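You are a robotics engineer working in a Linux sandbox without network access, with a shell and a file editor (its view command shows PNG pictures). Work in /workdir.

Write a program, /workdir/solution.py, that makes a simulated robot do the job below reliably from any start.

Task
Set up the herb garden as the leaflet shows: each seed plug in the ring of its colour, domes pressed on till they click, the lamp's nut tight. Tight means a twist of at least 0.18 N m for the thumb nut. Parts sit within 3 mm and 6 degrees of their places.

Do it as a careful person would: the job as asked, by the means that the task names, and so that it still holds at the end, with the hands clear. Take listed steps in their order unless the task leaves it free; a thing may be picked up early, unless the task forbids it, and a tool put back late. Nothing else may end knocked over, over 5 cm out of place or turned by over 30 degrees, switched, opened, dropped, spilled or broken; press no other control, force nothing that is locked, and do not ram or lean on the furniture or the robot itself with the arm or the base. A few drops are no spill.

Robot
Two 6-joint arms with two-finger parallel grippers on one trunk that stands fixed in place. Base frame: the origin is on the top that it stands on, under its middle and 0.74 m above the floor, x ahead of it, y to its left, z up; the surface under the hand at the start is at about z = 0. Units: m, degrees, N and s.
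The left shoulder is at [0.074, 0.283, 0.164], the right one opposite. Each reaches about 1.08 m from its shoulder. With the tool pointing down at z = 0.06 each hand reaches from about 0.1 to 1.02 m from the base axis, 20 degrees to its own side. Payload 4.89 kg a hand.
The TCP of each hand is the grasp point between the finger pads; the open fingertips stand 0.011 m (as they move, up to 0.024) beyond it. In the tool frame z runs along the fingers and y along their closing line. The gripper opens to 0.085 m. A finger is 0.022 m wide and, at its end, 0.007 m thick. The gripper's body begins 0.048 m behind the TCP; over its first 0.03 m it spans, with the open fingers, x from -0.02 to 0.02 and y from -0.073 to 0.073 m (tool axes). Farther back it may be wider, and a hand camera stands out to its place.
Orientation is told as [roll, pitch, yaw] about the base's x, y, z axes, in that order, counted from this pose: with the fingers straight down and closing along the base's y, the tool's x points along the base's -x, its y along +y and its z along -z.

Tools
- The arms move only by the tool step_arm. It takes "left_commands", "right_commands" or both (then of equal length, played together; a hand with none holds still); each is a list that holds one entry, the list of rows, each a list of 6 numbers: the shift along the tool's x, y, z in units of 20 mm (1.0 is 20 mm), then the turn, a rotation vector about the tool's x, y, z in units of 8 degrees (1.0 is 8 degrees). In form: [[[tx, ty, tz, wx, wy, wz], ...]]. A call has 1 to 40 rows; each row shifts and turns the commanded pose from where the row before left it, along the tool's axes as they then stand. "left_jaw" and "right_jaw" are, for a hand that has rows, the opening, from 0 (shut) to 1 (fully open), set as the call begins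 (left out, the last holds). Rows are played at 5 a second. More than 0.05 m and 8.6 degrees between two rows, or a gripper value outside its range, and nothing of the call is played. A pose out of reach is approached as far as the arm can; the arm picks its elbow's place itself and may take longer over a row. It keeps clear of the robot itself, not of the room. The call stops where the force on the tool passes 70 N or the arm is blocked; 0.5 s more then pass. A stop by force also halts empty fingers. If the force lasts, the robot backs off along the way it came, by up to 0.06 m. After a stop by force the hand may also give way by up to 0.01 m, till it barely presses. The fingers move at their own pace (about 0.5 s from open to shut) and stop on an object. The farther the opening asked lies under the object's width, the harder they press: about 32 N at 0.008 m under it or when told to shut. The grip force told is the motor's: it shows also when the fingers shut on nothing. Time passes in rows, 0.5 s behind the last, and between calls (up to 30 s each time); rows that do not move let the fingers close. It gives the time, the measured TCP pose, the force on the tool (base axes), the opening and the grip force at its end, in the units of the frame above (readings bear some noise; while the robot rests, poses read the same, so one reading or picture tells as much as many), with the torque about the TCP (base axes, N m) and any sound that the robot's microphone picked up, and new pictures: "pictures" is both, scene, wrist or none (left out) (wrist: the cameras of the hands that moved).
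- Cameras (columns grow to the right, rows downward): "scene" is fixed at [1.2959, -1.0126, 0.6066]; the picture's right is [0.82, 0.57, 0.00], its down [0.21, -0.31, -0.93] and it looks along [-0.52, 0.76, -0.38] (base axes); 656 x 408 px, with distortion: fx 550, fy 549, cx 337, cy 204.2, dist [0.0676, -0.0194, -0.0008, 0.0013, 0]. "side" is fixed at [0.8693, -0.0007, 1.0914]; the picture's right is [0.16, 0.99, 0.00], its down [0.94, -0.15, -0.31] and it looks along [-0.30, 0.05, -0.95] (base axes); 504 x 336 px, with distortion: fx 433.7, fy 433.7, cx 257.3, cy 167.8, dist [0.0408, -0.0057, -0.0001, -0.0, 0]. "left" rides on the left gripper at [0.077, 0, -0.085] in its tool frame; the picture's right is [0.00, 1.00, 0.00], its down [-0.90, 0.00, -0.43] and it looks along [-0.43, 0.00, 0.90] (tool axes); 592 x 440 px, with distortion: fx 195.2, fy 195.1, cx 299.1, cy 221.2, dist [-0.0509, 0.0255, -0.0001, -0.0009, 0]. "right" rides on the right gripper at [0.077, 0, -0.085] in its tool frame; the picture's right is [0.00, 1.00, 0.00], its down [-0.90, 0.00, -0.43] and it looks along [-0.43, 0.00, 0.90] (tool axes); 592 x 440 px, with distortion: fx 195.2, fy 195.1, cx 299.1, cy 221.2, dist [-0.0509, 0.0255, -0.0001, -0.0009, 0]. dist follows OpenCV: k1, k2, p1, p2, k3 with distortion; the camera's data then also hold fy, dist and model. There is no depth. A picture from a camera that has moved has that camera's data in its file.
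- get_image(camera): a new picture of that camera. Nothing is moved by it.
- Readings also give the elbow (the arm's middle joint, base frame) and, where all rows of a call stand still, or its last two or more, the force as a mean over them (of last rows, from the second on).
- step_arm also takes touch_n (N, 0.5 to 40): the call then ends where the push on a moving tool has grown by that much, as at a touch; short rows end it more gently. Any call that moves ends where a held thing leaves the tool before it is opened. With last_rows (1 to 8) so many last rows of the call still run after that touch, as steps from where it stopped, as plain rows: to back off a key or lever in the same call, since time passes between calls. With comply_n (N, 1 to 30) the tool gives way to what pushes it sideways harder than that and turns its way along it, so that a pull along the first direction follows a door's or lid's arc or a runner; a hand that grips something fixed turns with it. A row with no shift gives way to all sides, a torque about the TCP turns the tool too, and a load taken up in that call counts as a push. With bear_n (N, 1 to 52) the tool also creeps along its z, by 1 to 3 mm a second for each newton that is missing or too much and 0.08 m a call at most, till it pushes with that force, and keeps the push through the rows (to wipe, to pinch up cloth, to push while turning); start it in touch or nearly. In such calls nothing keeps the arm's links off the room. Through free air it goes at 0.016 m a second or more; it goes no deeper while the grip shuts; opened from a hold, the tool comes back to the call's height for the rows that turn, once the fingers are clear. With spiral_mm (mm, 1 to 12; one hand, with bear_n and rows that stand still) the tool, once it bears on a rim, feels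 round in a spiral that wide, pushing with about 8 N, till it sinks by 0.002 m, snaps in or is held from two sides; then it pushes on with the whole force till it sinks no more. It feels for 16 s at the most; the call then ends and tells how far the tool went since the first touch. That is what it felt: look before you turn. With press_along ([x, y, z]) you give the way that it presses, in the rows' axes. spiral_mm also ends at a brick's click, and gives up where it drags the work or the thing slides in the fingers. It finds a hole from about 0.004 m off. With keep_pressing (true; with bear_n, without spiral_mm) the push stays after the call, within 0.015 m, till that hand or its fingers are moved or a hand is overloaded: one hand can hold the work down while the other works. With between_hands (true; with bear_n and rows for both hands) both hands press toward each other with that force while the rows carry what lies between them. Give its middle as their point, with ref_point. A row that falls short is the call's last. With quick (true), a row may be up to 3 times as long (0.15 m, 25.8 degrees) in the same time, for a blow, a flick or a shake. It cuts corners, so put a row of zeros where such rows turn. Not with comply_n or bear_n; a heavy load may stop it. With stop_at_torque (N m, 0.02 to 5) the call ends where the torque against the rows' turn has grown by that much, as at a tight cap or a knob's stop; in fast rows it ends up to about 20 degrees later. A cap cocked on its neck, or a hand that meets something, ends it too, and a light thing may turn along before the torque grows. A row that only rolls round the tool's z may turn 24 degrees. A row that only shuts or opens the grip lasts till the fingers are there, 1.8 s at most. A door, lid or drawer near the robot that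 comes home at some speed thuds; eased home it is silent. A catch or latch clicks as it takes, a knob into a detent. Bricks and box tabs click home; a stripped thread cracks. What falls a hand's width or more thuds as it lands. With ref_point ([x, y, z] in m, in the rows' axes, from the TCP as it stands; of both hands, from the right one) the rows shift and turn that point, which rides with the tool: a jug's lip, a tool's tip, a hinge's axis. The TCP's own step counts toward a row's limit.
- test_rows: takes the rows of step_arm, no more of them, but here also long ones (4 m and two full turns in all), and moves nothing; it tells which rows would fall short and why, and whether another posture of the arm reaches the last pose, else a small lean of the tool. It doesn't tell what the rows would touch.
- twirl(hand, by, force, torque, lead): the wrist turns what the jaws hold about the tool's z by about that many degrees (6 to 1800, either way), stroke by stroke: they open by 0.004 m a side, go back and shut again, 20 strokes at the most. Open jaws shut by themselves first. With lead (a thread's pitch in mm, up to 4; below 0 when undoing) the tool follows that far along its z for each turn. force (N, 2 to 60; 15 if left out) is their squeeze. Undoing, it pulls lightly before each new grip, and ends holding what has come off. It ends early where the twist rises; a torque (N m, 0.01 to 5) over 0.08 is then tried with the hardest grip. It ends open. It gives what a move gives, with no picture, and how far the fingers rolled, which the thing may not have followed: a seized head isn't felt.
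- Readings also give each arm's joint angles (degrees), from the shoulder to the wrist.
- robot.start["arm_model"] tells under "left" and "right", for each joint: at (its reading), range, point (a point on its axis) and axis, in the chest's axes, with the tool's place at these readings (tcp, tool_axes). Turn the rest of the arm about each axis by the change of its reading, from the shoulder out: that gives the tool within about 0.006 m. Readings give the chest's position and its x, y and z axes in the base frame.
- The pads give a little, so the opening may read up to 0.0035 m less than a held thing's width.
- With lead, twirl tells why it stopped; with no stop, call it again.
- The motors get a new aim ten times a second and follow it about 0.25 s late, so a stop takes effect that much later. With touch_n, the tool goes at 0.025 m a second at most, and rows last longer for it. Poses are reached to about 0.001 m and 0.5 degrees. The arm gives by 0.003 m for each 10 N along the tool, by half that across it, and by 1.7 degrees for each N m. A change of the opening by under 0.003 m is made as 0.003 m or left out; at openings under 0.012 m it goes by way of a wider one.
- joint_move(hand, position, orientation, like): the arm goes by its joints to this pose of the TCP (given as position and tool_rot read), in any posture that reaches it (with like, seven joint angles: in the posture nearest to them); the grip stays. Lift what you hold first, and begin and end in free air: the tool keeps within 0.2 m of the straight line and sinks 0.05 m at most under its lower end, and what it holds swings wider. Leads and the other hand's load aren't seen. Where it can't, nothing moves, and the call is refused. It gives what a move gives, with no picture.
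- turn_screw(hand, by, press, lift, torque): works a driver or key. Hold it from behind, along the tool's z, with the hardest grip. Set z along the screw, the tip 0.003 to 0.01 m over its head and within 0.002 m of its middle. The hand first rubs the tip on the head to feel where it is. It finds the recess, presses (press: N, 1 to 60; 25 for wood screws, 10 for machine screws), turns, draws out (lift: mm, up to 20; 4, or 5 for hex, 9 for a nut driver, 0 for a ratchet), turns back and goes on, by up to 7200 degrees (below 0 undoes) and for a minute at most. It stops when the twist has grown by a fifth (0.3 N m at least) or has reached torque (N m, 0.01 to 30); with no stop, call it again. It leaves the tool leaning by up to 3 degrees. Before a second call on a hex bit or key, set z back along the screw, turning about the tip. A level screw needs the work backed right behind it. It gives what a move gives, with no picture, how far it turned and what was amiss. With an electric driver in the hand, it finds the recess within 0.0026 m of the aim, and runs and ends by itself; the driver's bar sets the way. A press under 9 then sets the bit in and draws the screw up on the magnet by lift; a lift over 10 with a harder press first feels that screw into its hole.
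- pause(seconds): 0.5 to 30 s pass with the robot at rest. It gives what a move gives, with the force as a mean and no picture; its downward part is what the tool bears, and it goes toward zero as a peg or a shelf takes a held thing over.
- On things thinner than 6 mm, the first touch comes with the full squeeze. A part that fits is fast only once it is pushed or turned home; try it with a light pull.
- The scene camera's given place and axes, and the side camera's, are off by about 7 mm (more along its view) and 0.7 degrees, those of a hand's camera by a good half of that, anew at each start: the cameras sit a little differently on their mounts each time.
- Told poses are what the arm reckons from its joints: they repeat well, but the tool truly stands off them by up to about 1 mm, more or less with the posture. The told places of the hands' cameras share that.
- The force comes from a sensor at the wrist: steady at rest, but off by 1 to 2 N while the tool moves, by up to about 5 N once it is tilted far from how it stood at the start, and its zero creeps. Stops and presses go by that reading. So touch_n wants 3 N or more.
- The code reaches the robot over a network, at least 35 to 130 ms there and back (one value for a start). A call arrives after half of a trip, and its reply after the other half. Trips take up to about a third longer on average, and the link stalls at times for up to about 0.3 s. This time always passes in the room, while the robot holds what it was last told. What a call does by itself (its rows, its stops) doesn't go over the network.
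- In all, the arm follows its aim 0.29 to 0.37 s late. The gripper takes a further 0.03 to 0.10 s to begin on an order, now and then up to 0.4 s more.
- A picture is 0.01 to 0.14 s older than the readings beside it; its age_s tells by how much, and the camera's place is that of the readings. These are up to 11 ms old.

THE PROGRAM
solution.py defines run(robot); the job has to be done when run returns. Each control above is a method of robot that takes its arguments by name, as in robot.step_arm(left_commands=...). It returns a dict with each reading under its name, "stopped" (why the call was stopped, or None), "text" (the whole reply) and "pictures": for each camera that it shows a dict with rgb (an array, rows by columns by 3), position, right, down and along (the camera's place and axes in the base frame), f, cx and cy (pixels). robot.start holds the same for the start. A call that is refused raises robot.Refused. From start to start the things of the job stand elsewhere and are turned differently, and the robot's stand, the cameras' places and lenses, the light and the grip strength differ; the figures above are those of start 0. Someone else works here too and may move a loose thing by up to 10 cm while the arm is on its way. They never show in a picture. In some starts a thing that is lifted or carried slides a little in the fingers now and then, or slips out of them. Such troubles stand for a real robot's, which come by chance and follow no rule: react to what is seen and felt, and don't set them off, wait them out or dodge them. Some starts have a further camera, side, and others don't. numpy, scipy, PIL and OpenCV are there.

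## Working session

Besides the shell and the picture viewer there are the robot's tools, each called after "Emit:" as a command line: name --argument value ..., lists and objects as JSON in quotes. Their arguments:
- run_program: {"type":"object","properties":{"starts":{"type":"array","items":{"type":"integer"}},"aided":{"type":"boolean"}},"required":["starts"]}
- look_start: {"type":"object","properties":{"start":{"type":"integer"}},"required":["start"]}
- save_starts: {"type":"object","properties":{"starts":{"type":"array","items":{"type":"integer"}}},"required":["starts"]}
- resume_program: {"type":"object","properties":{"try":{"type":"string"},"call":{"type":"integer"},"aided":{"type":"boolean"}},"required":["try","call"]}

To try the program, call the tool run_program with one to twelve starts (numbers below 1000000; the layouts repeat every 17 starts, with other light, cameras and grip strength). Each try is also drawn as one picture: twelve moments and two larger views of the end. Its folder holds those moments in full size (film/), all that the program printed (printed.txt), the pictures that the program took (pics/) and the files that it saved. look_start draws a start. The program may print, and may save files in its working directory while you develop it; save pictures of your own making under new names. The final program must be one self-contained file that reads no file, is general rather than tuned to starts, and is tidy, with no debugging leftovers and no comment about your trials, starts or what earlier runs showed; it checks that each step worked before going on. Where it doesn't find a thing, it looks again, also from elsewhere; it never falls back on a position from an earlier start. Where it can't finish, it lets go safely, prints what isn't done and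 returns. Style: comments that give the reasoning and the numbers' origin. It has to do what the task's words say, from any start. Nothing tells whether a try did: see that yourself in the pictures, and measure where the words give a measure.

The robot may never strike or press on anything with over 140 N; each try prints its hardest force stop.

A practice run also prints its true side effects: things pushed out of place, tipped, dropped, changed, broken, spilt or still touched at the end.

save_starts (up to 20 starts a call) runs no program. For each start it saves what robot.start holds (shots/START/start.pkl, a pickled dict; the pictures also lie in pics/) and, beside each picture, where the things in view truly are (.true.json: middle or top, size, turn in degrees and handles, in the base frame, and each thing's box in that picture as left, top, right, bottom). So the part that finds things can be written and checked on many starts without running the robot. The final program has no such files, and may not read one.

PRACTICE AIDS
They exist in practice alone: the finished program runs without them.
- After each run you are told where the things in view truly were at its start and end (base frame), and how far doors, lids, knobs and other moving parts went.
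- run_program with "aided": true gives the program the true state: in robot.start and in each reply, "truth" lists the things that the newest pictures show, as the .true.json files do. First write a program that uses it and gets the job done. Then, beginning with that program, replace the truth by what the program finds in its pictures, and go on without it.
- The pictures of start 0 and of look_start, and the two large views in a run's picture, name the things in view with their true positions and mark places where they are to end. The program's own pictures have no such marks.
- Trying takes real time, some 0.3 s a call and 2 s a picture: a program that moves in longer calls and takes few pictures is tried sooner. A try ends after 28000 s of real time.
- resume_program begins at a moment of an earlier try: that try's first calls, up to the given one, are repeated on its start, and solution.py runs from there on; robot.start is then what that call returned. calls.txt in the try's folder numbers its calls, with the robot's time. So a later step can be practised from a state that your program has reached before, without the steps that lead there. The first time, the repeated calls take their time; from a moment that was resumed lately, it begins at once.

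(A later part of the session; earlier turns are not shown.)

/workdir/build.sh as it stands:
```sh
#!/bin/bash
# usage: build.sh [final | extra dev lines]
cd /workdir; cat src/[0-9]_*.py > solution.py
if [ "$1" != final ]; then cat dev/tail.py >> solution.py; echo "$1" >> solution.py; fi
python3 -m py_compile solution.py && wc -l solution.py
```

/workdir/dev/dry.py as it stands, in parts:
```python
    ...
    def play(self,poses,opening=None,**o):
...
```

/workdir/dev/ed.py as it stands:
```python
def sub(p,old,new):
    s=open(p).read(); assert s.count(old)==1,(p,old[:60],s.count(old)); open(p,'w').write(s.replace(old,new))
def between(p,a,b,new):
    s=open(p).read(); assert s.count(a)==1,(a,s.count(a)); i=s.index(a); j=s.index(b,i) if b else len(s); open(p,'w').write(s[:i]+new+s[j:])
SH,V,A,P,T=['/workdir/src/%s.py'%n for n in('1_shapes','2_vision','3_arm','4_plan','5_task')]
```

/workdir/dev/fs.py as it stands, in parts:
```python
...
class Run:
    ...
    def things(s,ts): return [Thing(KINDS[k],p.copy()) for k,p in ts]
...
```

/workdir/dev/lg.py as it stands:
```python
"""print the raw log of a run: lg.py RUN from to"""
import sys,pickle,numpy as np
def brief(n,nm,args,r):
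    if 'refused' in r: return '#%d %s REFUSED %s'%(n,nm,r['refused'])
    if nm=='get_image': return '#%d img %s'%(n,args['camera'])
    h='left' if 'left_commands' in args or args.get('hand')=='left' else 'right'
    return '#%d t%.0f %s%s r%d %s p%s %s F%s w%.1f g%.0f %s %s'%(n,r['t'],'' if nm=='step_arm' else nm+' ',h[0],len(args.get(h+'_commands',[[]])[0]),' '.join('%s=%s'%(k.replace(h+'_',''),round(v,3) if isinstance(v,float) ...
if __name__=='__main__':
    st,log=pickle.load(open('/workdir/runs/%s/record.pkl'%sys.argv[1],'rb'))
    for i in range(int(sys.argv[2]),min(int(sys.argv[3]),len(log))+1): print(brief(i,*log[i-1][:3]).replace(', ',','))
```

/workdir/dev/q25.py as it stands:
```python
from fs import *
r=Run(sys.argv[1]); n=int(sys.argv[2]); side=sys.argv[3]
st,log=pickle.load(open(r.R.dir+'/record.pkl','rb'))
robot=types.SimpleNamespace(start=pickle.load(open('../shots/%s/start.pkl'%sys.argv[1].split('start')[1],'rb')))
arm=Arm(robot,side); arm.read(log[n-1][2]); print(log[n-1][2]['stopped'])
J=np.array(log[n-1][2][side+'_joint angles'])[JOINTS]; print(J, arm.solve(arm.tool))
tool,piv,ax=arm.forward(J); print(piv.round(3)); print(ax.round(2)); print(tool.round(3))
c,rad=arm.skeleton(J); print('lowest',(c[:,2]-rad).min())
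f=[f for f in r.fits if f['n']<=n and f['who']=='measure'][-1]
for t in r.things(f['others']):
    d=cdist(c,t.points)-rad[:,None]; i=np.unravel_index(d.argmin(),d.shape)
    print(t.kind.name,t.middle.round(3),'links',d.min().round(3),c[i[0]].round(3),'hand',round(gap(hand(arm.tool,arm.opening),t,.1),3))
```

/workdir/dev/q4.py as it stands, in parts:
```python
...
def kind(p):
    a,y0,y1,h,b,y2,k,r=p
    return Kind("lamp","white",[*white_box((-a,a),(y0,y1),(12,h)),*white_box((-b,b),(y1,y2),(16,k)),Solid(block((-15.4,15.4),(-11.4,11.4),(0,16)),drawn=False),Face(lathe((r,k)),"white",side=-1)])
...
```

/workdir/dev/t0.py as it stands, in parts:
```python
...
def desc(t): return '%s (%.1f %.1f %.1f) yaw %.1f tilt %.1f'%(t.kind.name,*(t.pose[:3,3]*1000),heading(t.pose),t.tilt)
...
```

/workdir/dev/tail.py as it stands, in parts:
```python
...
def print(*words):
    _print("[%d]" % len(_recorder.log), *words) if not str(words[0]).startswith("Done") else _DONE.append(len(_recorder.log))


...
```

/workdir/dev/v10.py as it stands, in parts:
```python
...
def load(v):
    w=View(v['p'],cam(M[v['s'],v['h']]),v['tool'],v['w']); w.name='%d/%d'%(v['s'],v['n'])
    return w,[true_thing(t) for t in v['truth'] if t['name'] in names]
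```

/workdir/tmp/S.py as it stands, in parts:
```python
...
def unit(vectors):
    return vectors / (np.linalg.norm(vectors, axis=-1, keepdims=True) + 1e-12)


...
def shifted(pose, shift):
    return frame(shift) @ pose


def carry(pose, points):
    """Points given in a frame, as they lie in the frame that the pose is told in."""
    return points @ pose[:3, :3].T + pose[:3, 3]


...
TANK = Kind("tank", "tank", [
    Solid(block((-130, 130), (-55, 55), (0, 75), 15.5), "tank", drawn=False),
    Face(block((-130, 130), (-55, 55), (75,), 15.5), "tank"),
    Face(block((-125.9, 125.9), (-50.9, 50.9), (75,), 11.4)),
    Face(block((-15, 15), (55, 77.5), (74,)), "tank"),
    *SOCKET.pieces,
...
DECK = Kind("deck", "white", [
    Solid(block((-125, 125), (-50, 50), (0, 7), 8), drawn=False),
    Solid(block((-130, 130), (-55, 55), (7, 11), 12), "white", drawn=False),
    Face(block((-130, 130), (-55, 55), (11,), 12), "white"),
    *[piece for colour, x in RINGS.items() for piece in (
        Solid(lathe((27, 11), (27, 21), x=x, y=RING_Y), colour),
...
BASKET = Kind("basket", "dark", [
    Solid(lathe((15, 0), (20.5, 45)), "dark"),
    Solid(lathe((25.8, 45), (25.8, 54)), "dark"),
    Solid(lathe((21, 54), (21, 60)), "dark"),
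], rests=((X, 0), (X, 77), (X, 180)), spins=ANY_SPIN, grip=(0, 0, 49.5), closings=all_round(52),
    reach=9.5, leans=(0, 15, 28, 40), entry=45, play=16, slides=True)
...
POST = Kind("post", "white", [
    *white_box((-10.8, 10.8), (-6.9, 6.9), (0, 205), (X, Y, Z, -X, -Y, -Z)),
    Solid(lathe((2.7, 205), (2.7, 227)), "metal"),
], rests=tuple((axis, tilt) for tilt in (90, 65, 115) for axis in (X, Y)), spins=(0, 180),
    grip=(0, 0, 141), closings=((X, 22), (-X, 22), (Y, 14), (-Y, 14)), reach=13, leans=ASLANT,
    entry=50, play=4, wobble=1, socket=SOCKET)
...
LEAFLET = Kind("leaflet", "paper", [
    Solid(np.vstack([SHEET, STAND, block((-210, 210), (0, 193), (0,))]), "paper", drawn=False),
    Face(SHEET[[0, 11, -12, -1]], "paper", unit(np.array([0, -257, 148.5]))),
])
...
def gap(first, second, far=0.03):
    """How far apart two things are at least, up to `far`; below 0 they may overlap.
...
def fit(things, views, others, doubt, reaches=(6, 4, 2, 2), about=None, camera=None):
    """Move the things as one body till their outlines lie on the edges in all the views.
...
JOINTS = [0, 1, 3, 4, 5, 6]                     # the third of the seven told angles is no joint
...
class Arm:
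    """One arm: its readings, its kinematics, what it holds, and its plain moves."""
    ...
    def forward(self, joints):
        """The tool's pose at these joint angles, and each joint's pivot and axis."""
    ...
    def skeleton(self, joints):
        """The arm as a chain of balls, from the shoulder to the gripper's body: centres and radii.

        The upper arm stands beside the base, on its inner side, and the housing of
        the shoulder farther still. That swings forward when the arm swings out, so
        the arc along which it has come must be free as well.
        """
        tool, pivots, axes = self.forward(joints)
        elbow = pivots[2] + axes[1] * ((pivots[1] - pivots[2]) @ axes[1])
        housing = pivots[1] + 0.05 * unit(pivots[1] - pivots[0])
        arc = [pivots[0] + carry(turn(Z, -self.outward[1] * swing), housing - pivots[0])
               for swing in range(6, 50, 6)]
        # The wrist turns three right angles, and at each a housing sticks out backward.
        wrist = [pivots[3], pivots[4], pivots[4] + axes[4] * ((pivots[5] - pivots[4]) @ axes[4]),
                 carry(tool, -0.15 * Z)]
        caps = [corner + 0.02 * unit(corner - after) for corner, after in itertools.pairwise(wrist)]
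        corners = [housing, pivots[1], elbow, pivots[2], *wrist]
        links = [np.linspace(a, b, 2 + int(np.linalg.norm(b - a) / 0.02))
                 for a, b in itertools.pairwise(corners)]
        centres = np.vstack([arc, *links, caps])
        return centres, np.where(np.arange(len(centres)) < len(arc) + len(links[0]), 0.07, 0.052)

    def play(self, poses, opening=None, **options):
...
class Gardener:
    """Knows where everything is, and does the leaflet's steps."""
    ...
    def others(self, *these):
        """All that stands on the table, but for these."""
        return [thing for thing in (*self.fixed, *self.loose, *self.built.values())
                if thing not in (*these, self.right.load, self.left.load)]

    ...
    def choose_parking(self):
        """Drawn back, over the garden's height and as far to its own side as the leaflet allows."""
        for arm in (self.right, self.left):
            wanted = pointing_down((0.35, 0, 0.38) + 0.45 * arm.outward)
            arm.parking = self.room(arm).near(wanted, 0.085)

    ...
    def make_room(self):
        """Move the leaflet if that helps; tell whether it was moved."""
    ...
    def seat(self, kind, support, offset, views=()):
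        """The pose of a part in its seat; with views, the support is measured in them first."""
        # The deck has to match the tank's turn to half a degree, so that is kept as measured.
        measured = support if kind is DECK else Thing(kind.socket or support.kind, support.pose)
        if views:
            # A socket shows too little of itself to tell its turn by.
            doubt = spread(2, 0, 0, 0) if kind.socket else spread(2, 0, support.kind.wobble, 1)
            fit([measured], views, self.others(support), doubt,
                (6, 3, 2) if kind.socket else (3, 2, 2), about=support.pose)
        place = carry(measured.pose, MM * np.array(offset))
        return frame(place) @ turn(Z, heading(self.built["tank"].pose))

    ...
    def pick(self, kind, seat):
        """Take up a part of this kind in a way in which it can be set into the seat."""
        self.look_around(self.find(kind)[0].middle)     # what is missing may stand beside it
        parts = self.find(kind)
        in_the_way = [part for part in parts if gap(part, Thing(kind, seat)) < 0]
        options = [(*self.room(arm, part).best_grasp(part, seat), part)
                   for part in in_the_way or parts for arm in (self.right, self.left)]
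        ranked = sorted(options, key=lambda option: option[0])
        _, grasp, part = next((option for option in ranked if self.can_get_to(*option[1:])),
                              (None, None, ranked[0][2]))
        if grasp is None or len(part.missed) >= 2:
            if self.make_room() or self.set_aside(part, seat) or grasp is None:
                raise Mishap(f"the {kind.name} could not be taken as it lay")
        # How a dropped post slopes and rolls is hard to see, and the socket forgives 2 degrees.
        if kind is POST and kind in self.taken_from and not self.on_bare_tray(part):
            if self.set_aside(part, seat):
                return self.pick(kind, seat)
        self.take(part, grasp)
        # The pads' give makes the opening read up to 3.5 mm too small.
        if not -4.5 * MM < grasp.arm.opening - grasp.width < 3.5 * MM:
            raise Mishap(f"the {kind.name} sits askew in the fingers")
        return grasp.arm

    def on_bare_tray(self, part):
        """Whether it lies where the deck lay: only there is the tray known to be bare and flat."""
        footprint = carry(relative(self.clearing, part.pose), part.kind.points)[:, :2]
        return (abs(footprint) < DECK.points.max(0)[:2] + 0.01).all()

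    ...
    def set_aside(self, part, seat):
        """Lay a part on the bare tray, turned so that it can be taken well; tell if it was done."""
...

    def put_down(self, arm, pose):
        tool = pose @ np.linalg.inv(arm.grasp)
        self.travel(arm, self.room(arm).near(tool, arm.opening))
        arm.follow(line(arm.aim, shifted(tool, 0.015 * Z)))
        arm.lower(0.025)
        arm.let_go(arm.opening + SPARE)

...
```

```bash
cd /workdir/dev && python3 lg.py 027_start1048 256 285; for c in 266 267 268; do python3 q25.py 027_start1048 $c right | grep -v "^basket\|plug\|dome"; done
```

```text
#256 t625 l r2  p[536.6,270.2,104.7] [-0.4,36.9,97.9] F[-1.6,1.9,-2.0] w22.0 g36  
#257 t627 l r3 jaw=0.424 p[536.6,270.2,104.7] [-0.4,36.9,97.9] F[-1.5,1.8,-1.3] w36.0 g0  
#258 t628 l r3 jaw=0.0 p[536.6,270.2,104.7] [-0.4,36.9,97.9] F[-1.4,1.7,-1.4] w0.0 g28  
#259 t629 l r1  p[536.6,270.2,104.7] [-0.4,36.9,97.9] F[-1.4,1.5,-1.5] w0.0 g28  
#260 t631 l r3 jaw=1.0 p[536.6,270.2,104.6] [-0.4,36.9,97.9] F[-1.3,1.6,-1.4] w84.8 g0  
#261 t638 l r28 jaw=1.0 p[582.1,192.6,240.2] [0.2,0.0,0.0] F[-0.3,0.7,-0.6] w84.8 g0  
#262 img left
#263 t640 l r7 jaw=1.0 p[582.3,272.6,239.8] [0.2,0.0,0.0] F[0.2,-0.2,-0.7] w84.8 g0  
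#264 img left
#265 t649 l r20  p[349.9,450.1,380.1] [0.2,0.0,0.0] F[-0.2,0.4,-1.0] w84.8 g0  
#266 t657 r r34 jaw=0.424 p[530.5,324.8,115.8] [0.1,-0.1,97.7] F[0.6,-0.5,0.0] w36.4 g0  ['the right upper arm leant on something,up to 13 N']
#267 img right
#268 t660 r r9  p[539.0,248.4,59.5] [-0.1,0.4,97.6] F[-0.2,0.5,0.1] w36.4 g0  ['the right upper arm leant on something,up to 8 N']
#269 img right
#270 t662 r r3  p[539.1,248.5,62.7] [-0.3,0.8,97.6] F[-0.3,-0.2,-0.4] w36.4 g0  
#271 t664 r r8 touch_n=4 p[540.0,247.7,42.2] [-0.3,0.8,97.6] F[0.0,0.0,0.4] w36.4 g0  
#272 t666 r r4 jaw=0.0 p[539.4,248.7,42.6] [-0.3,0.8,97.6] F[0.2,-0.3,0.7] w22.0 g36  
#273 t675 r r40  p[446.9,-399.4,169.4] [-0.5,0.5,-69.9] F[-0.2,0.2,-1.8] w22.0 g36  
#274 t677 r r4  p[448.4,-398.3,120.1] [-0.5,0.5,-69.8] F[-0.3,0.0,-0.5] w22.0 g36  
#275 t678 r r4  p[448.4,-398.0,45.3] [-0.5,0.5,-69.8] F[0.0,-0.2,-1.1] w22.0 g36  
#276 t681 r r11 touch_n=4 p[448.4,-398.0,32.9] [-0.5,0.6,-69.8] F[-0.5,-0.1,2.0] w22.0 g36 stopped in row 8 (right hand): the force on the tool changed 
#277 t682 r r3 jaw=0.376 p[448.4,-397.9,32.8] [-0.5,0.6,-69.8] F[0.4,-0.1,0.3] w32.0 g0  
#278 t688 r r21 jaw=0.376 p[469.7,-458.6,116.8] [-0.3,60.1,-70.3] F[-2.0,-1.6,0.0] w32.0 g0  
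#279 img right
#280 t690 r r8  p[457.0,-424.6,48.8] [-0.6,60.6,-71.0] F[-1.3,-1.2,0.3] w32.0 g0  
#281 img right
#282 t692 r r3  p[456.7,-424.2,48.6] [-0.1,61.5,-70.5] F[-1.8,-1.6,0.2] w32.0 g0  
#283 t693 r r3  p[456.7,-424.2,48.6] [-0.1,61.5,-70.5] F[-1.7,-1.7,0.3] w32.0 g0  
#284 t695 r r3  p[456.8,-424.1,48.6] [-1.1,61.4,-70.9] F[-1.4,-1.3,-0.2] w32.0 g0  
#285 t698 r r11 touch_n=4 p[457.1,-424.3,25.6] [-1.0,61.4,-70.9] F[-2.2,-1.1,0.8] w32.0 g0 stopped in row 11 (right hand): the force on the tool change 
None
[ 48.9  63.   26.8  89.8  89.8 -48.8] [ 48.91911425  62.95073098  26.95968917  89.90533859  89.85757414 -48.75929097]
[[ 0.06  -0.42   0.164]
 [-0.044 -0.329  0.164]
 [ 0.304 -0.13   0.357]
 [ 0.561  0.166  0.358]
 [ 0.466  0.249  0.358]
 [ 0.531  0.325  0.258]]
[[ 0.    0.    1.  ]
 [-0.75  0.66  0.  ]
 [-0.75  0.66  0.  ]
 [ 0.75 -0.66 -0.  ]
 [-0.66 -0.75  0.  ]
 [-0.    0.   -1.  ]]
[[ 0.134 -0.991 -0.003  0.531]
 [-0.991 -0.134  0.002  0.325]
 [-0.003  0.002 -1.     0.116]
 [ 0.     0.     0.     1.   ]]
lowest 0.09389999999999998
leaflet [0.243 0.019 0.132] links 0.012 [ 0.148 -0.109  0.313] hand 0.1
lamp [0.443 0.218 0.019] links 0.189 [0.531 0.325 0.266] hand 0.061
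nut [0.598 0.34  0.014] links 0.198 [0.531 0.325 0.266] hand 0.07
tank [ 0.53  -0.133  0.038] links 0.238 [ 0.342 -0.086  0.357] hand 0.1
deck [ 0.525 -0.122  0.078] links 0.232 [ 0.342 -0.086  0.357] hand 0.1
None
[ 45.1  52.8  54.9 107.5  90.3 -52.5] [ 45.09582569  52.82089516  54.84719698 107.50792187  90.37687226 -52.48232205]
[[ 0.06  -0.42   0.164]
 [-0.038 -0.323  0.164]
 [ 0.294 -0.175  0.421]
 [ 0.558  0.089  0.302]
 [ 0.468  0.179  0.302]
 [ 0.538  0.249  0.201]]
[[ 0.    0.    1.  ]
 [-0.71  0.71  0.  ]
 [-0.71  0.71  0.  ]
 [ 0.71 -0.71  0.  ]
 [-0.71 -0.71  0.  ]
 [ 0.   -0.01 -1.  ]]
[[ 0.133 -0.991  0.001  0.538]
 [-0.991 -0.133 -0.006  0.248]
 [ 0.006 -0.    -1.     0.059]
 [ 0.     0.     0.     1.   ]]
lowest 0.09389999999999998
leaflet [0.243 0.019 0.132] links 0.047 [ 0.114 -0.17   0.327] hand 0.1
lamp [0.443 0.218 0.019] links 0.148 [0.538 0.249 0.209] hand 0.028
nut [0.598 0.34  0.014] links 0.157 [0.538 0.249 0.209] hand 0.055
tank [ 0.53  -0.133  0.038] links 0.197 [0.572 0.075 0.302] hand 0.1
deck [ 0.525 -0.122  0.078] links 0.194 [0.572 0.075 0.302] hand 0.1Traceback (most recent call last):
  File "/workdir/dev/q25.py", line 5, in <module>
    arm=Arm(robot,side); arm.read(log[n-1][2]); print(log[n-1][2]['stopped'])
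                         ~~~~~~~~^^^^^^^^^^^^^
  File "/workdir/tmp/S.py", line 853, in read
    roll_pitch_yaw = Rotation.from_euler("xyz", reply[f"{self.side}_tool_rot"], degrees=True)
                                                ~~~~~^^^^^^^^^^^^^^^^^^^^^^^^^
KeyError: 'right_tool_rot'
```

View /workdir/runs/027_start1048/film.png

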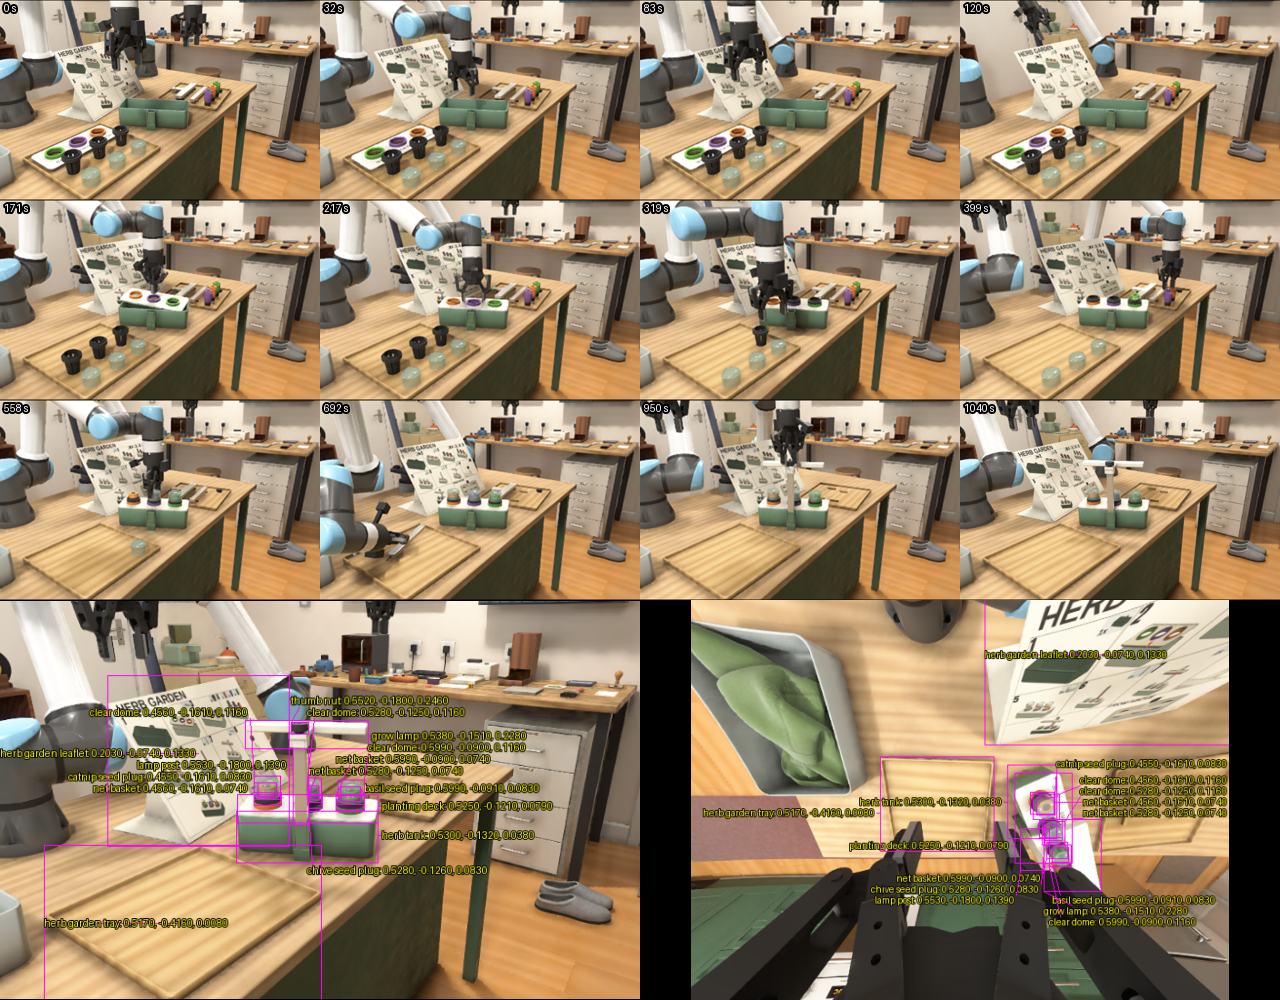

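```bash
cd /workdir/dev && cat p1.py | head -40; python3 - <<'E'
from ed import *
sub(T,'''            fit([measured], views, self.others(support), doubt,
                (6, 3, 2) if kind.socket else (3, 2, 2), about=support.pose)
''','''            # The post's top, 20 cm over its socket, may stand some millimetres off.
            reaches = (8, 5, 3, 2) if POST in (kind, support.kind) else (3, 2, 2)
            fit([measured], views, self.others(support), doubt, reaches, about=support.pose)
''')
E
cd /workdir && ./build.sh "" && cd dev && (python3 dry.py 'range(0,9)' > ../tmp/dry_a0.txt & python3 dry.py 'range(9,17)' > ../tmp/dry_b0.txt; wait) ; cat ../tmp/dry_a0.txt ../tmp/dry_b0.txt
```

```text
from t0 import *
names={'herb tank':TANK,'planting deck':DECK,'lamp post':POST,'grow lamp':LAMP,'net basket':BASKET,'basil seed plug':PLUGS['green'],'chive seed plug':PLUGS['purple'],'catnip seed plug':PLUGS['orange'],'clear dome':DOME,'thumb nut':NUT}
leaf=pickle.load(open('../tmp/leaf3.pkl','rb'))
def world(s):
    T=[]
    for t in json.load(open(f'/workdir/shots/{s}/pics/000_side.true.json'))['things']:
        k=names.get(t['name'])
        if not k: continue
        th=Thing(k,turn(Z,t['yaw']) if k is not POST else turn(Z,t["yaw"]+(90 if abs(np.sin(np.radians(t["yaw"])))>.7 else 0))@turn(X,90))
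        if k is POST and th.pose[1,2]<0: th.pose=turn(Z,180)@th.pose
        th.pose[:3,3]=np.r_[np.array(t['centre'][:2])-th.middle[:2],t['foot_top_z'][0]-th.foot]; T.append(th)
    x,y,a=leaf[s]; T.append(Thing(LEAFLET,frame((x,y,0))@turn(Z,a)@frame((0,-.0965,0))))
    return T
if __name__=='__main__':
  for s in map(int,sys.argv[1].split(',')):
    robot=types.SimpleNamespace(start=pickle.load(open(f'../shots/{s}/start.pkl','rb')))
    g=Gardener(robot); W=world(s); g.fixed=[W[-1]]; g.built={'tank':[t for t in W if t.kind is TANK][0]}; g.loose=[t for t in W[:-1] if t.kind is not TANK]
    t0=time.time(); g.choose_parking(); out=['park %s'%[a.parking[:3,3].round(2).tolist() for a in(g.right,g.left)]]
    for name,kind,sup,off in STEPS:
        seat=g.seat(g.built[sup],off)
        P=[t for t in g.loose if t.kind is kind]
        if not P: out.append(name+' MISSING'); g.built[name]=Thing(kind,seat); continue
        cost,gr,part=min([(*g.room(arm,p).best_grasp(p,seat),p) for p in P for arm in(g.right,g.left)],key=lambda o:o[0])
        if gr is None: out.append(name+' NONE')
        else:
            room=g.room(gr.arm,part); tool=part.pose@gr.hold; c2,spin=room.best_seat(kind,gr.hold,seat,gr.width+SPARE,tool); t2=seat@turn(Z,spin)@gr.hold; j1,j2=gr.arm.solve(tool),gr.arm.solve(t2)
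            out.append('%s:%s c%.1f tilt%d j6 %d>%d L%d/%d'%(name[-5:],gr.arm.side[0],cost,angle(tool[:3,2],-Z),j1[5],j2[5],room.for_links(j1)*1000,room.for_links(j2)*1000)+('' if kind.round else ' cam%d'%angle(t2[:3,0]*(1,1,0),seat[:3,1])))
        part.pose=seat; g.loose.remove(part); g.built[name]=part
    print(s,'tank yaw %d'%heading(g.built['tank'].pose),'%.1fs'%(time.time()-t0),' | '.join(out))
1942 solution.py
0 None rows 2019 55s LEAF {'The herb garden is set up.': 1}
1 None rows 2020 59s LEAF {'The herb garden is set up.': 1}
2 None rows 1770 60s  {'The herb garden is set up.': 1}
3 None rows 2047 55s LEAF {'The herb garden is set up.': 1}
4 None rows 1809 52s  {'The herb garden is set up.': 1}
5 None rows 2040 54s LEAF {'The herb garden is set up.': 1}
6 None rows 2038 60s LEAF {'The herb garden is set up.': 1}
7 None rows 1989 57s LEAF {'The herb garden is set up.': 1}
8 None rows 2041 55s LEAF {'The herb garden is set up.': 1}
9 None rows 1979 54s LEAF {'The herb garden is set up.': 1}
10 None rows 2032 57s LEAF {'The herb garden is set up.': 1}
11 None rows 2064 55s LEAF {'The herb garden is set up.': 1}
12 None rows 2043 64s LEAF {"Looking from elsewhere: the right arm can't get there.": 1, 'The herb garden is set up.': 1}
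13 None rows 2147 58s LEAF {'The post has to be tried again: the post could not be taken as it lay.': 1, 'The herb garden is set up.': 1}
14 None rows 2048 57s LEAF {'The herb garden is set up.': 1}
15 None rows 2009 60s LEAF {'The herb garden is set up.': 1}
16 None rows 2007 58s LEAF {'The herb garden is set up.': 1}
```

```bash
cd /workdir/dev && python3 - <<'E'
from ed import *
sub(A,'''        centres = np.vstack([arc, *links, caps])
        return centres, np.where(np.arange(len(centres)) < len(arc) + len(links[0]), 0.07, 0.052)
''','''        balls = [(arc + list(links[0]), 0.07), (links[1], 0.066), (np.vstack(links[2:] + caps), 0.052)]
        return (np.vstack([centres for centres, _ in balls]),
                np.concatenate([np.full(len(centres), radius) for centres, radius in balls]))
''')
sub(A,'''        balls = [(arc + list(links[0]), 0.07), (links[1], 0.066), (np.vstack(links[2:] + caps), 0.052)]
''','''        shoulder, upper_arm, rest = [*arc, *links[0]], links[1], np.vstack(links[2:] + caps)
        balls = [(shoulder, 0.07), (upper_arm, 0.066), (rest, 0.052)]
''')
E
cd /workdir && ./build.sh "" && cd dev && (python3 dry.py 'range(0,9)' > ../tmp/dry_a1.txt & python3 dry.py 'range(9,17)' > ../tmp/dry_b1.txt; wait) ; cat ../tmp/dry_a1.txt ../tmp/dry_b1.txt
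```

```text
1944 solution.py
0 None rows 2021 55s LEAF {'The herb garden is set up.': 1}
1 None rows 2018 60s LEAF {'The herb garden is set up.': 1}
2 None rows 2020 66s LEAF {'The post has to be tried again: the post could not be taken as it lay.': 1, 'The herb garden is set up.': 1}
3 None rows 2048 57s LEAF {'The herb garden is set up.': 1}
4 None rows 1808 57s  {'The herb garden is set up.': 1}
5 None rows 2038 63s LEAF {'The herb garden is set up.': 1}
6 None rows 2037 60s LEAF {'The herb garden is set up.': 1}
7 None rows 1987 60s LEAF {'The herb garden is set up.': 1}
8 None rows 2039 62s LEAF {'The herb garden is set up.': 1}
9 None rows 1979 56s LEAF {'The herb garden is set up.': 1}
10 None rows 2030 60s LEAF {'The herb garden is set up.': 1}
11 None rows 2061 57s LEAF {'The herb garden is set up.': 1}
12 None rows 2178 69s LEAF {"Looking from elsewhere: the right arm can't get there.": 2, 'The herb garden is set up.': 1}
13 None rows 2145 68s LEAF {'The post has to be tried again: the post could not be taken as it lay.': 1, 'The herb garden is set up.': 1}
14 None rows 2046 61s LEAF {'The herb garden is set up.': 1}
15 None rows 2011 61s LEAF {'The herb garden is set up.': 1}
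16 None rows 2003 61s LEAF {'The herb garden is set up.': 1}
```

```bash
cd /workdir/dev && cat fs.py | head -50; cat tail.py
```

```text
"""the stored fits of a run.  fs.py RUN [from to] [show ids] [scale]"""
from rp import *
KINDS={k.name:k for k in (TANK,LEAFLET,SOCKET,*KIT)}
class Run:
    def __init__(s,run):
        s.R=Replay(run); s.fits=pickle.load(open(s.R.dir+'/fits.pkl','rb')); s.cache={}
    def view(s,spec):
        n,tool,op,mount=spec
        if n not in s.cache:
            p=list(s.R.log[n-1][2]['pictures'].values())[0]; c=cam(); c.mount=mount
            v=View(dict(p,rgb=cv2.imread(s.R.files[n])[:,:,::-1].copy()),c,tool,op); v.n=n; s.cache[n]=v
            if len(s.cache)>40: s.cache.pop(next(iter(s.cache)))
        return s.cache[n]
    def things(s,ts): return [Thing(KINDS[k],p.copy()) for k,p in ts]
    def truth(s,n): return s.R.log[n-1][2].get('truth',[])
    def line(s,i):
        f=s.fits[i]; t=s.things(f['after'])[0]; b=s.things(f['before'])[0]
        return 'fit[%d] %s v%s %.2f %s moved %s%s'%(i,f['who'],[v[0] for v in f['views']],f['sure'],desc(t),np.round((t.middle-b.middle)*1000,1).tolist(),vs_truth(t,s.truth(f['views'][-1][0])))
    def show(s,ids,scale=2,crop=True,path='../tmp/a.png'):
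        sheet([overlay(s.view(v),s.things(s.fits[i]['after']),s.things(s.fits[i]['others']),scale=scale,crop=crop,text='%d v%d %.2f'%(i,v[0],s.fits[i]['sure'])) for i in ids for v in s.fits[i]['views']],path,1800)
if __name__=='__main__':
    r=Run(sys.argv[1]); a,b=int(sys.argv[2]),int(sys.argv[3])
    for n in range(a,min(b,len(r.R.log))+1):
        if r.R.log[n-1][0]!='get_image':
            from lg import brief as br
            print(br(n,*r.R.log[n-1][:3]).replace(', ',',')[:200])
        F=[i for i,f in enumerate(r.fits) if f['n']==n]
        tr=[i for i in F if r.fits[i]['who']=='trial']
        keep=set(tr[:1]+sorted(tr,key=lambda i:-r.fits[i]['sure'])[:1])
        for i in F:
            f=r.fits[i]
            if (f['who']=='forget_moved' and f['sure']>.55) or (f['who']=='trial' and i not in keep): continue
            print('    ',r.line(i))
    if len(sys.argv)>4: r.show(list(map(int,sys.argv[4].split(','))),float(sys.argv[5]) if len(sys.argv)>5 else 2,crop=len(sys.argv)<=6)


# ---- development only: record the replies
import pickle as _pickle, traceback as _traceback, time as _time
_run = run


class _Recorder:
    def __init__(self, robot):
        self._robot, self.start, self.Refused, self.log = robot, robot.start, robot.Refused, []

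    def __getattr__(self, name):
        def call(**arguments):
            cpu = _time.process_time()
            try:
                reply = getattr(self._robot, name)(**arguments)
            except self.Refused as refusal:
                self.log.append((name, arguments, {"refused": str(refusal)}, cpu))
                raise
            kept = dict(reply)
            kept["pictures"] = {c: {k: v for k, v in p.items() if k != "rgb"}
                                for c, p in (reply.get("pictures") or {}).items()}
            self.log.append((name, arguments, kept, cpu))
            extra = [l for l in reply["text"].split("\n") if l.startswith("heard") or "leant" in l]
            if extra and extra != ["heard: snap"]:
                print("   #", len(self.log), extra)
            return reply
        return call


_FITS, _fit, _look = [], fit, Arm.look


def fit(things, views, others, doubt, *a, **k):
    import sys
    who, T = sys._getframe(1).f_code.co_name, lambda ts: [(t.kind.name, t.pose) for t in ts]
    before = T(things)
    sure = _fit(things, views, others, doubt, *a, **k)
    if who != "search":
        _FITS.append(dict(who=who, n=len(_recorder.log), before=before, after=T(things), others=T(others), doubt=doubt, a=a,
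                          sure=sure, views=[(v.n, v.hand.pose, v.opening_, v.camera.mount) for v in views]))
    return sure


def _tagged(self):
    view = _look(self)
    view.n, view.opening_ = len(_recorder.log), self.opening
    return view


Arm.look = _tagged
_print = print


def print(*words):
    _print("[%d]" % len(_recorder.log), *words) if not str(words[0]).startswith("Done") else _DONE.append(len(_recorder.log))


_DONE = []


def run(robot):
    global _recorder
    recorder = _recorder = _Recorder(robot)
    began = _time.time()
    try:
        _run(recorder)
    except Exception:
        print(_traceback.format_exc())
    finally:
        print("calls", len(recorder.log), "cpu %.0f wall %.0f" % (_time.process_time(), _time.time() - began))
        print("steps ended at", _DONE)
        _pickle.dump(_FITS, open("fits.pkl", "wb"))
        _pickle.dump((dict(robot.start), recorder.log), open("record.pkl", "wb"))
```

```bash
cd /workdir/dev && cat > q30.py <<'E'
"""closest approaches of the upper arm's axis to the leaflet, with and without a reported lean"""
from fs import *
import glob,os
out=[]
for d in sorted(glob.glob('../runs/02[1-7]_start*')):
    try:
        st,log=pickle.load(open(d+'/record.pkl','rb')); fits=pickle.load(open(d+'/fits.pkl','rb'))
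    except Exception as e: continue
    robot=types.SimpleNamespace(start=st)
    arms={s:Arm(robot,s) for s in('left','right')}
    L=[(f['n'],p) for f in fits if f['who']=='measure' for k,p in f['others'] if k=='leaflet']
    if not L: continue
    best={}
    for n,(nm,a,r,_) in enumerate(log,1):
        if nm!='step_arm' or 'refused' in r or n<L[0][0] or n>L[-1][0]: continue
        s='left' if 'left_commands' in a else 'right'
        pose=[p for m,p in L if m<=n][-1]; pts=carry(pose,LEAFLET.points)
        J=np.array(r[s+'_joint angles'])[JOINTS]; tool,piv,ax=arms[s].forward(J)
        elbow=piv[2]+ax[1]*((piv[1]-piv[2])@ax[1]); c=np.linspace(piv[1],elbow,41); D=cdist(c,pts); i,j=np.unravel_index(D.argmin(),D.shape)
        lean=[l for l in r['text'].split('\n') if 'leant' in l]
        row=(round(D.min(),3),os.path.basename(d),n,s,'at %.2f'%(i/40),'side %.2f'%(unit(pts[j]-c[i])@ax[1]*(1 if s=='right' else -1)),lean)
        if lean: print('LEAN',row)
        elif s not in best or row<best[s]: best[s]=row
    out+=best.values()
for row in sorted(out)[:40]: print(row)
E
python3 q30.py
```

```text
LEAN (np.float64(0.105), '026_start1033', 312, 'right', 'at 0.38', 'side 0.13', ['the right wrist leant on something, up to 69 N'])
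LEAN (np.float64(0.102), '026_start1033', 318, 'right', 'at 0.40', 'side 0.11', ['the right wrist leant on something, up to 74 N'])
LEAN (np.float64(0.135), '026_start1033', 319, 'right', 'at 0.20', 'side 0.40', ['the right wrist leant on something, up to 7 N'])
LEAN (np.float64(0.1), '026_start1033', 337, 'right', 'at 0.40', 'side 0.12', ['the right wrist leant on something, up to 81 N'])
LEAN (np.float64(0.121), '026_start1033', 338, 'right', 'at 0.38', 'side 0.02', ['the right wrist leant on something, up to 9 N'])
LEAN (np.float64(0.105), '026_start1033', 343, 'right', 'at 0.38', 'side 0.12', ['the right wrist leant on something, up to 79 N'])
LEAN (np.float64(0.224), '026_start1040', 260, 'left', 'at 0.45', 'side -0.61', ['the left forearm leant on something, up to 11 N'])
LEAN (np.float64(0.224), '026_start1040', 261, 'left', 'at 0.45', 'side -0.61', ['the left forearm leant on something, up to 8 N'])
LEAN (np.float64(0.224), '026_start1040', 262, 'left', 'at 0.45', 'side -0.61', ['the left forearm leant on something, up to 8 N'])
LEAN (np.float64(0.064), '027_start1048', 266, 'right', 'at 0.78', 'side -0.51', ['the right upper arm leant on something, up to 13 N'])
LEAN (np.float64(0.099), '027_start1048', 268, 'right', 'at 0.65', 'side -0.55', ['the right upper arm leant on something, up to 8 N'])
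(np.float64(0.036), '022_start1013', 186, 'left', 'at 0.47', 'side 0.83', [])
(np.float64(0.038), '023_start1013', 181, 'left', 'at 0.47', 'side 0.90', [])
(np.float64(0.057), '024_start1016', 186, 'right', 'at 0.25', 'side 0.99', [])
(np.float64(0.063), '027_start1045', 254, 'right', 'at 0.75', 'side -0.42', [])
(np.float64(0.064), '021_start104', 222, 'left', 'at 0.25', 'side 0.99', [])
(np.float64(0.064), '026_start1039', 145, 'left', 'at 0.47', 'side -0.58', [])
(np.float64(0.064), '027_start1049', 255, 'right', 'at 0.65', 'side -0.60', [])
(np.float64(0.065), '022_start1005', 269, 'left', 'at 0.23', 'side 0.99', [])
(np.float64(0.065), '026_start1033', 301, 'right', 'at 0.62', 'side -0.46', [])
(np.float64(0.065), '026_start1041', 150, 'left', 'at 0.53', 'side 0.05', [])
(np.float64(0.066), '021_start103', 125, 'left', 'at 0.62', 'side -0.28', [])
(np.float64(0.066), '021_start107', 270, 'left', 'at 0.30', 'side 0.89', [])
(np.float64(0.066), '021_start110', 126, 'left', 'at 0.57', 'side -0.43', [])
(np.float64(0.066), '024_start1021', 130, 'left', 'at 0.60', 'side -0.25', [])
(np.float64(0.066), '026_start1028', 144, 'left', 'at 0.40', 'side 0.22', [])
(np.float64(0.066), '026_start1035', 77, 'right', 'at 0.47', 'side 0.04', [])
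(np.float64(0.066), '026_start1038', 135, 'left', 'at 0.62', 'side -0.26', [])
(np.float64(0.066), '027_start1050', 254, 'right', 'at 0.72', 'side -0.45', [])
(np.float64(0.067), '021_start106', 116, 'left', 'at 0.53', 'side 0.07', [])
(np.float64(0.067), '024_start1022', 250, 'left', 'at 0.23', 'side 0.99', [])
(np.float64(0.067), '024_start1024', 122, 'left', 'at 0.50', 'side 0.12', [])
(np.float64(0.068), '022_start1011', 124, 'left', 'at 0.57', 'side -0.40', [])
(np.float64(0.068), '025_start1028', 123, 'left', 'at 0.60', 'side -0.26', [])
(np.float64(0.068), '026_start1024', 113, 'left', 'at 0.53', 'side 0.03', [])
(np.float64(0.068), '027_start1045', 125, 'left', 'at 0.57', 'side -0.40', [])
(np.float64(0.069), '023_start1019', 183, 'left', 'at 0.50', 'side -0.21', [])
(np.float64(0.07), '022_start1009', 186, 'left', 'at 0.38', 'side 0.89', [])
(np.float64(0.07), '025_start1024', 111, 'left', 'at 0.50', 'side 0.09', [])
(np.float64(0.07), '027_start1049', 322, 'left', 'at 0.28', 'side 0.86', [])
(np.float64(0.071), '021_start109', 158, 'left', 'at 0.57', 'side -0.26', [])
(np.float64(0.071), '027_start1042', 249, 'right', 'at 0.68', 'side -0.35', [])
(np.float64(0.072), '022_start1010', 164, 'left', 'at 0.57', 'side -0.29', [])
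(np.float64(0.072), '022_start24', 165, 'left', 'at 0.57', 'side -0.28', [])
(np.float64(0.072), '025_start1032', 167, 'left', 'at 0.47', 'side -0.28', [])
(np.float64(0.073), '025_start1027', 160, 'left', 'at 0.57', 'side -0.29', [])
(np.float64(0.074), '022_start1006', 157, 'left', 'at 0.65', 'side -0.42', [])
(np.float64(0.074), '026_start1028', 258, 'right', 'at 0.60', 'side -0.46', [])
(np.float64(0.074), '026_start1037', 249, 'right', 'at 0.53', 'side -0.47', [])
(np.float64(0.075), '023_start1019', 241, 'right', 'at 0.53', 'side 0.25', [])
(np.float64(0.075), '027_start1044', 164, 'left', 'at 0.57', 'side -0.31', [])
```

```bash
cd /workdir/dev && python3 - <<'E'
from ed import *
between(A,'''        shoulder, upper_arm, rest =''','''    def play(''','''        centres = np.vstack([arc, *links, caps])
        # The tubes are 104 mm thick at most, the housings of shoulder and elbow 140 mm.
        stout = np.arange(len(centres)) < len(arc) + len(links[0])
        stout |= np.linalg.norm(centres - elbow, axis=1) < 0.14
        return centres, np.where(stout, 0.07, 0.052)

''')
E
cd /workdir && ./build.sh "" && cd dev && (python3 dry.py 'range(0,9)' > ../tmp/dry_a1.txt & python3 dry.py 'range(9,17)' > ../tmp/dry_b1.txt; wait) ; cat ../tmp/dry_a1.txt ../tmp/dry_b1.txt
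```

```text
1945 solution.py
0 None rows 2019 59s LEAF {'The herb garden is set up.': 1}
1 None rows 2018 59s LEAF {'The herb garden is set up.': 1}
2 None rows 1770 65s  {'The herb garden is set up.': 1}
3 None rows 2047 57s LEAF {'The herb garden is set up.': 1}
4 None rows 1809 55s  {'The herb garden is set up.': 1}
5 None rows 2040 55s LEAF {'The herb garden is set up.': 1}
6 None rows 2038 57s LEAF {'The herb garden is set up.': 1}
7 None rows 1989 54s LEAF {'The herb garden is set up.': 1}
8 None rows 2039 59s LEAF {'The herb garden is set up.': 1}
9 None rows 1979 59s LEAF {'The herb garden is set up.': 1}
10 None rows 2030 60s LEAF {'The herb garden is set up.': 1}
11 None rows 2063 59s LEAF {'The herb garden is set up.': 1}
12 None rows 2043 71s LEAF {"Looking from elsewhere: the right arm can't get there.": 1, 'The herb garden is set up.': 1}
13 None rows 2147 66s LEAF {'The post has to be tried again: the post could not be taken as it lay.': 1, 'The herb garden is set up.': 1}
14 None rows 2048 60s LEAF {'The herb garden is set up.': 1}
15 None rows 2009 58s LEAF {'The herb garden is set up.': 1}
16 None rows 2007 56s LEAF {'The herb garden is set up.': 1}
```

```bash
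cd /workdir && cat dev/mkhook.py; tail -45 runs/027_start1046/solution.py | cut -c1-900; cat runs/027_start1046/printed.txt; cat runs/027_start1043/printed.txt
```

```text
import pickle,sys
plan=eval(sys.argv[1])
table={tuple(round(float(x),4) for x in pickle.load(open(f'/workdir/shots/{s}/start.pkl','rb'))['left_position']):v for s,v in plan.items()}
print('''
_DROPS = %r
_pick = Gardener.pick
def _dropping(self, kind, seat):
    arm = _pick(self, kind, seat)
    todo = _DROPS.get(tuple(round(float(x), 4) for x in self.robot.start["left_position"]), {})
    if kind.name in todo:
        height, tilt = todo.pop(kind.name)
        if height > 0:
            arm.rise(height)
            arm.follow(line(arm.aim, arm.aim @ turn(Y, tilt)))
        else:   # a share of the way to the seat
            cost, spin = self.room(arm).best_seat(kind, np.linalg.inv(arm.grasp), seat, arm.opening + SPARE, arm.tool)
            goal = camera_over(seat @ frame(MM * (kind.entry + 25) * Z) @ turn(Z, spin) @ np.linalg.inv(arm.grasp))
            self.park(self.partner(arm))
            way = self.room(arm).route(self.room(arm).near(goal, arm.opening), arm.opening)
            arm.follow(way[:max(1, int(-height * len(way)))])
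        print("test drop of the", kind.name, height, tilt, arm.load.middle.round(3))
        for jaw in (min(1, (arm.opening + 0.014) / 0.085), arm.asked / 0.085):
            self.robot.step_arm(**{arm.side + "_commands": [[[0] * 6] * 3], arm.side + "_jaw": jaw})
        arm.wait(1)
    return arm
Gardener.pick = _dropping
''' % table)


def print(*words):
    _print("[%d]" % len(_recorder.log), *words) if not str(words[0]).startswith("Done") else _DONE.append(len(_recorder.log))


_DONE = []


def run(robot):
    global _recorder
    recorder = _recorder = _Recorder(robot)
    began = _time.time()
    try:
        _run(recorder)
    except Exception:
        print(_traceback.format_exc())
    finally:
        print("calls", len(recorder.log), "cpu %.0f wall %.0f" % (_time.process_time(), _time.time() - began))
        print("steps ended at", _DONE)
        _pickle.dump(_FITS, open("fits.pkl", "wb"))
        _pickle.dump((dict(robot.start), recorder.log), open("record.pkl", "wb"))

_DROPS = {(0.5365, 0.284, 0.3354): {'deck': (-0.7, 0)}, (0.5273, 0.1914, 0.3381): {'post': (0.05, 0)}, (0.5834, 0.2395, 0.3094): {'post': (0.08, 0)}, (0.6103, 0.2351, 0.2719): {'post': (0.11, 0)}, (0.5459, 0.1324, 0.3476): {'post': (0.06, 0)}, (0.498, 0.2586, 0.3677): {'post': (0.09, 0), 'deck': (-0.6, 0)}, (0.6003, 0.1017, 0.2679): {'post': (0.12, 0)}, (0.5495, 0.1127, 0.2763): {'post': (0.07, 0), 'deck': (-0.8, 0)}, (0.5213, 0.2077, 0.3066): {'post': (0.1, 0)}, (0.5382, 0.1575, 0.3041): {'post': (0.05, 0)}, (0.5281, 0.1889, 0.3614): {'post': (0.08, 0), 'deck': (-0.75, 0)}}
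_pick = Gardener.pick
def _dropping(self, kind, seat):
    arm = _pick(self, kind, seat)
    todo = _DROPS.get(tuple(round(float(x), 4) for x in self.robot.start["left_position"]), {})
    if kind.name in todo:
        height, tilt = todo.pop(kind.name)
        if height > 0:
            arm.rise(height)
            arm.follow(line(arm.aim, arm.aim @ turn(Y, tilt)))
        else:   # a share of the way to the seat
            cost, spin = self.room(arm).best_seat(kind, np.linalg.inv(arm.grasp), seat, arm.opening + SPARE, arm.tool)
            goal = camera_over(seat @ frame(MM * (kind.entry + 25) * Z) @ turn(Z, spin) @ np.linalg.inv(arm.grasp))
            self.park(self.partner(arm))
            way = self.room(arm).route(self.room(arm).near(goal, arm.opening), arm.opening)
            arm.follow(way[:max(1, int(-height * len(way)))])
        print("test drop of the", kind.name, height, tilt, arm.load.middle.round(3))
        for jaw in (min(1, (arm.opening + 0.014) / 0.085), arm.asked / 0.085):
            self.robot.step_arm(**{arm.side + "_commands": [[[0] * 6] * 3], arm.side + "_jaw": jaw})
        arm.wait(1)
    return arm
Gardener.pick = _dropping
[58] test drop of the deck -0.6 0 [ 0.491 -0.152  0.11 ]
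[61] The deck has to be tried again: the deck is not in the fingers.
[119] The purple basket has to be tried again: the basket was not where it had been seen.
[136] The orange basket has to be tried again: the basket could not be taken as it lay.
[136] The orange basket has to be tried again: the basket could not be taken as it lay.
[136] The orange basket has to be tried again: the basket could not be taken as it lay.
[136] The orange basket has to be tried again: the basket could not be taken as it lay.
[136] The orange basket has to be tried again: the basket could not be taken as it lay.
[136] The orange basket has to be tried again: the basket could not be taken as it lay.
[136] The orange basket has to be tried again: the basket could not be taken as it lay.
[136] Gave up: the orange basket could not be fitted.
[150] Not done: orange basket, green plug, purple plug, orange plug, green dome, purple dome, orange dome, post, lamp, thumb nut.
[150] calls 150 cpu 188 wall 860
[150] steps ended at [97, 113, 136]
[251] test drop of the post 0.08 0 [0.543 0.255 0.1  ]
[254] The post has to be tried again: the post is not in the fingers.
[271] The post has to be tried again: the post could not be taken as it lay.
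[406] The lamp has to be tried again: the lamp does not go in.
[514] The herb garden is set up.
[514] calls 514 cpu 155 wall 1709
[514] steps ended at [66, 84, 104, 121, 140, 158, 174, 199, 218, 239, 293, 477, 500]
```

```bash
cd /workdir/dev && python3 - <<'E'
from ed import *
sub(T,'''            if self.make_room() or self.set_aside(part, seat) or grasp is None:
''','''            if (self.make_room() or self.set_aside(part, seat) or self.clear_round(part, seat)
                    or grasp is None):
''')
sub(T,'''    def put_down(self, arm, pose):
''','''    def clear_round(self, part, seat):
        """Set aside the nearest neighbour that may leave the fingers no room; tell if it was done.

        The neighbour's own seat may not be there yet, so the air over this one stands in.
        """
        gaps = {other: gap(part, other) for other in self.loose
                if other is not part and self.clearing is not None and not self.on_bare_tray(other)}
        return any(self.set_aside(other, shifted(seat, 0.1 * Z))
                   for other in sorted(gaps, key=gaps.get) if gaps[other] < 0.02)

    def put_down(self, arm, pose):
''')
E
cd /workdir && ./build.sh "" && cd dev && cat > q31.py <<'E'
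from fs import *
r=Run('027_start1046')
st,log=pickle.load(open(r.R.dir+'/record.pkl','rb'))
f=[f for f in r.fits if f['n']<=136 and f['who']=='sits'][-1]
W=r.things(f['others'])+r.things(f['after'])
for t in W: print(desc(t))
g=Gardener(types.SimpleNamespace(start=st))
g.fixed=[t for t in W if t.kind is LEAFLET]; g.choose_parking()
g.built={'tank':[t for t in W if t.kind is TANK][0],'deck':[t for t in W if t.kind is DECK][0]}
for i,t in enumerate(t for t in W if t.kind is BASKET and t.foot>.03): g.built['b%d'%i]=t
g.loose=[t for t in W if t not in g.fixed and t not in g.built.values()]
g.clearing=r.things([f for f in r.fits if f['who']=='measure'][1]['after'])[0].pose
part=[t for t in g.loose if t.kind is BASKET][0]
seat=g.seat(BASKET,g.built['deck'],(80,6,-24))
print([(o.kind.name,round(gap(part,o),4),g.on_bare_tray(o)) for o in g.loose if o is not part])
def take(p,gr): print('take',desc(p),gr.arm.side); g._p=p; gr.arm.tool=p.pose@gr.hold
def put(arm,pose): g._p.pose=pose; print('put',desc(g._p)); arm.tool=arm.parking
g.take=take; g.put_down=put; g.look_around=lambda p:None
for i in range(4):
    t0=time.time()
    try: g.pick(BASKET,seat); break
    except Mishap as e: print(e,time.time()-t0)
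E
python3 q31.py
```

```text
1956 solution.py
leaflet (322.9 -10.6 0.0) yaw 89.8 tilt 0.0
dome (623.7 -324.9 5.8) yaw 2.0 tilt 0.1
dome (628.5 -235.4 5.9) yaw -2.8 tilt 0.0
dome (619.0 -414.4 5.4) yaw -1.4 tilt 0.2
lamp (417.4 291.2 4.8) yaw 83.5 tilt 0.5
post (535.6 164.1 20.8) yaw 173.4 tilt 90.2
green plug (623.2 303.6 4.0) yaw -1.1 tilt 0.6
purple plug (606.2 168.9 5.3) yaw -0.6 tilt 0.2
orange plug (614.7 235.2 4.8) yaw -1.8 tilt 0.3
nut (629.4 367.9 5.6) yaw -0.5 tilt 0.0
basket (611.6 -192.6 18.5) yaw -39.7 tilt 77.4
tank (509.3 -27.2 0.0) yaw 157.3 tilt 0.0
deck (509.9 -26.9 68.0) yaw 157.5 tilt 0.5
basket (582.2 -63.4 43.8) yaw 37.3 tilt 0.0
basket (508.0 -32.2 43.9) yaw 22.3 tilt 0.0
[('dome', 0.03, np.False_), ('dome', np.float64(-0.0017), np.False_), ('dome', 0.03, np.False_), ('lamp', 0.03, np.False_), ('post', 0.03, np.False_), ('green plug', 0.03, np.False_), ('purple plug', 0.03, np.False_), ('orange plug', 0.03, np.False_), ('nut', 0.03, np.False_)]
take dome (628.5 -235.4 5.9) yaw -2.8 tilt 0.0 right
put dome (450.9 -285.6 5.0) yaw 0.0 tilt 0.0
the basket could not be taken as it lay 26.54609751701355
take basket (611.6 -192.6 18.5) yaw -39.7 tilt 77.4 right
the basket sits askew in the fingers 0.8144485950469971
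take basket (611.6 -192.6 18.5) yaw -39.7 tilt 77.4 right
the basket sits askew in the fingers 0.6946287155151367
take basket (611.6 -192.6 18.5) yaw -39.7 tilt 77.4 right
the basket sits askew in the fingers 0.7075719833374023
```

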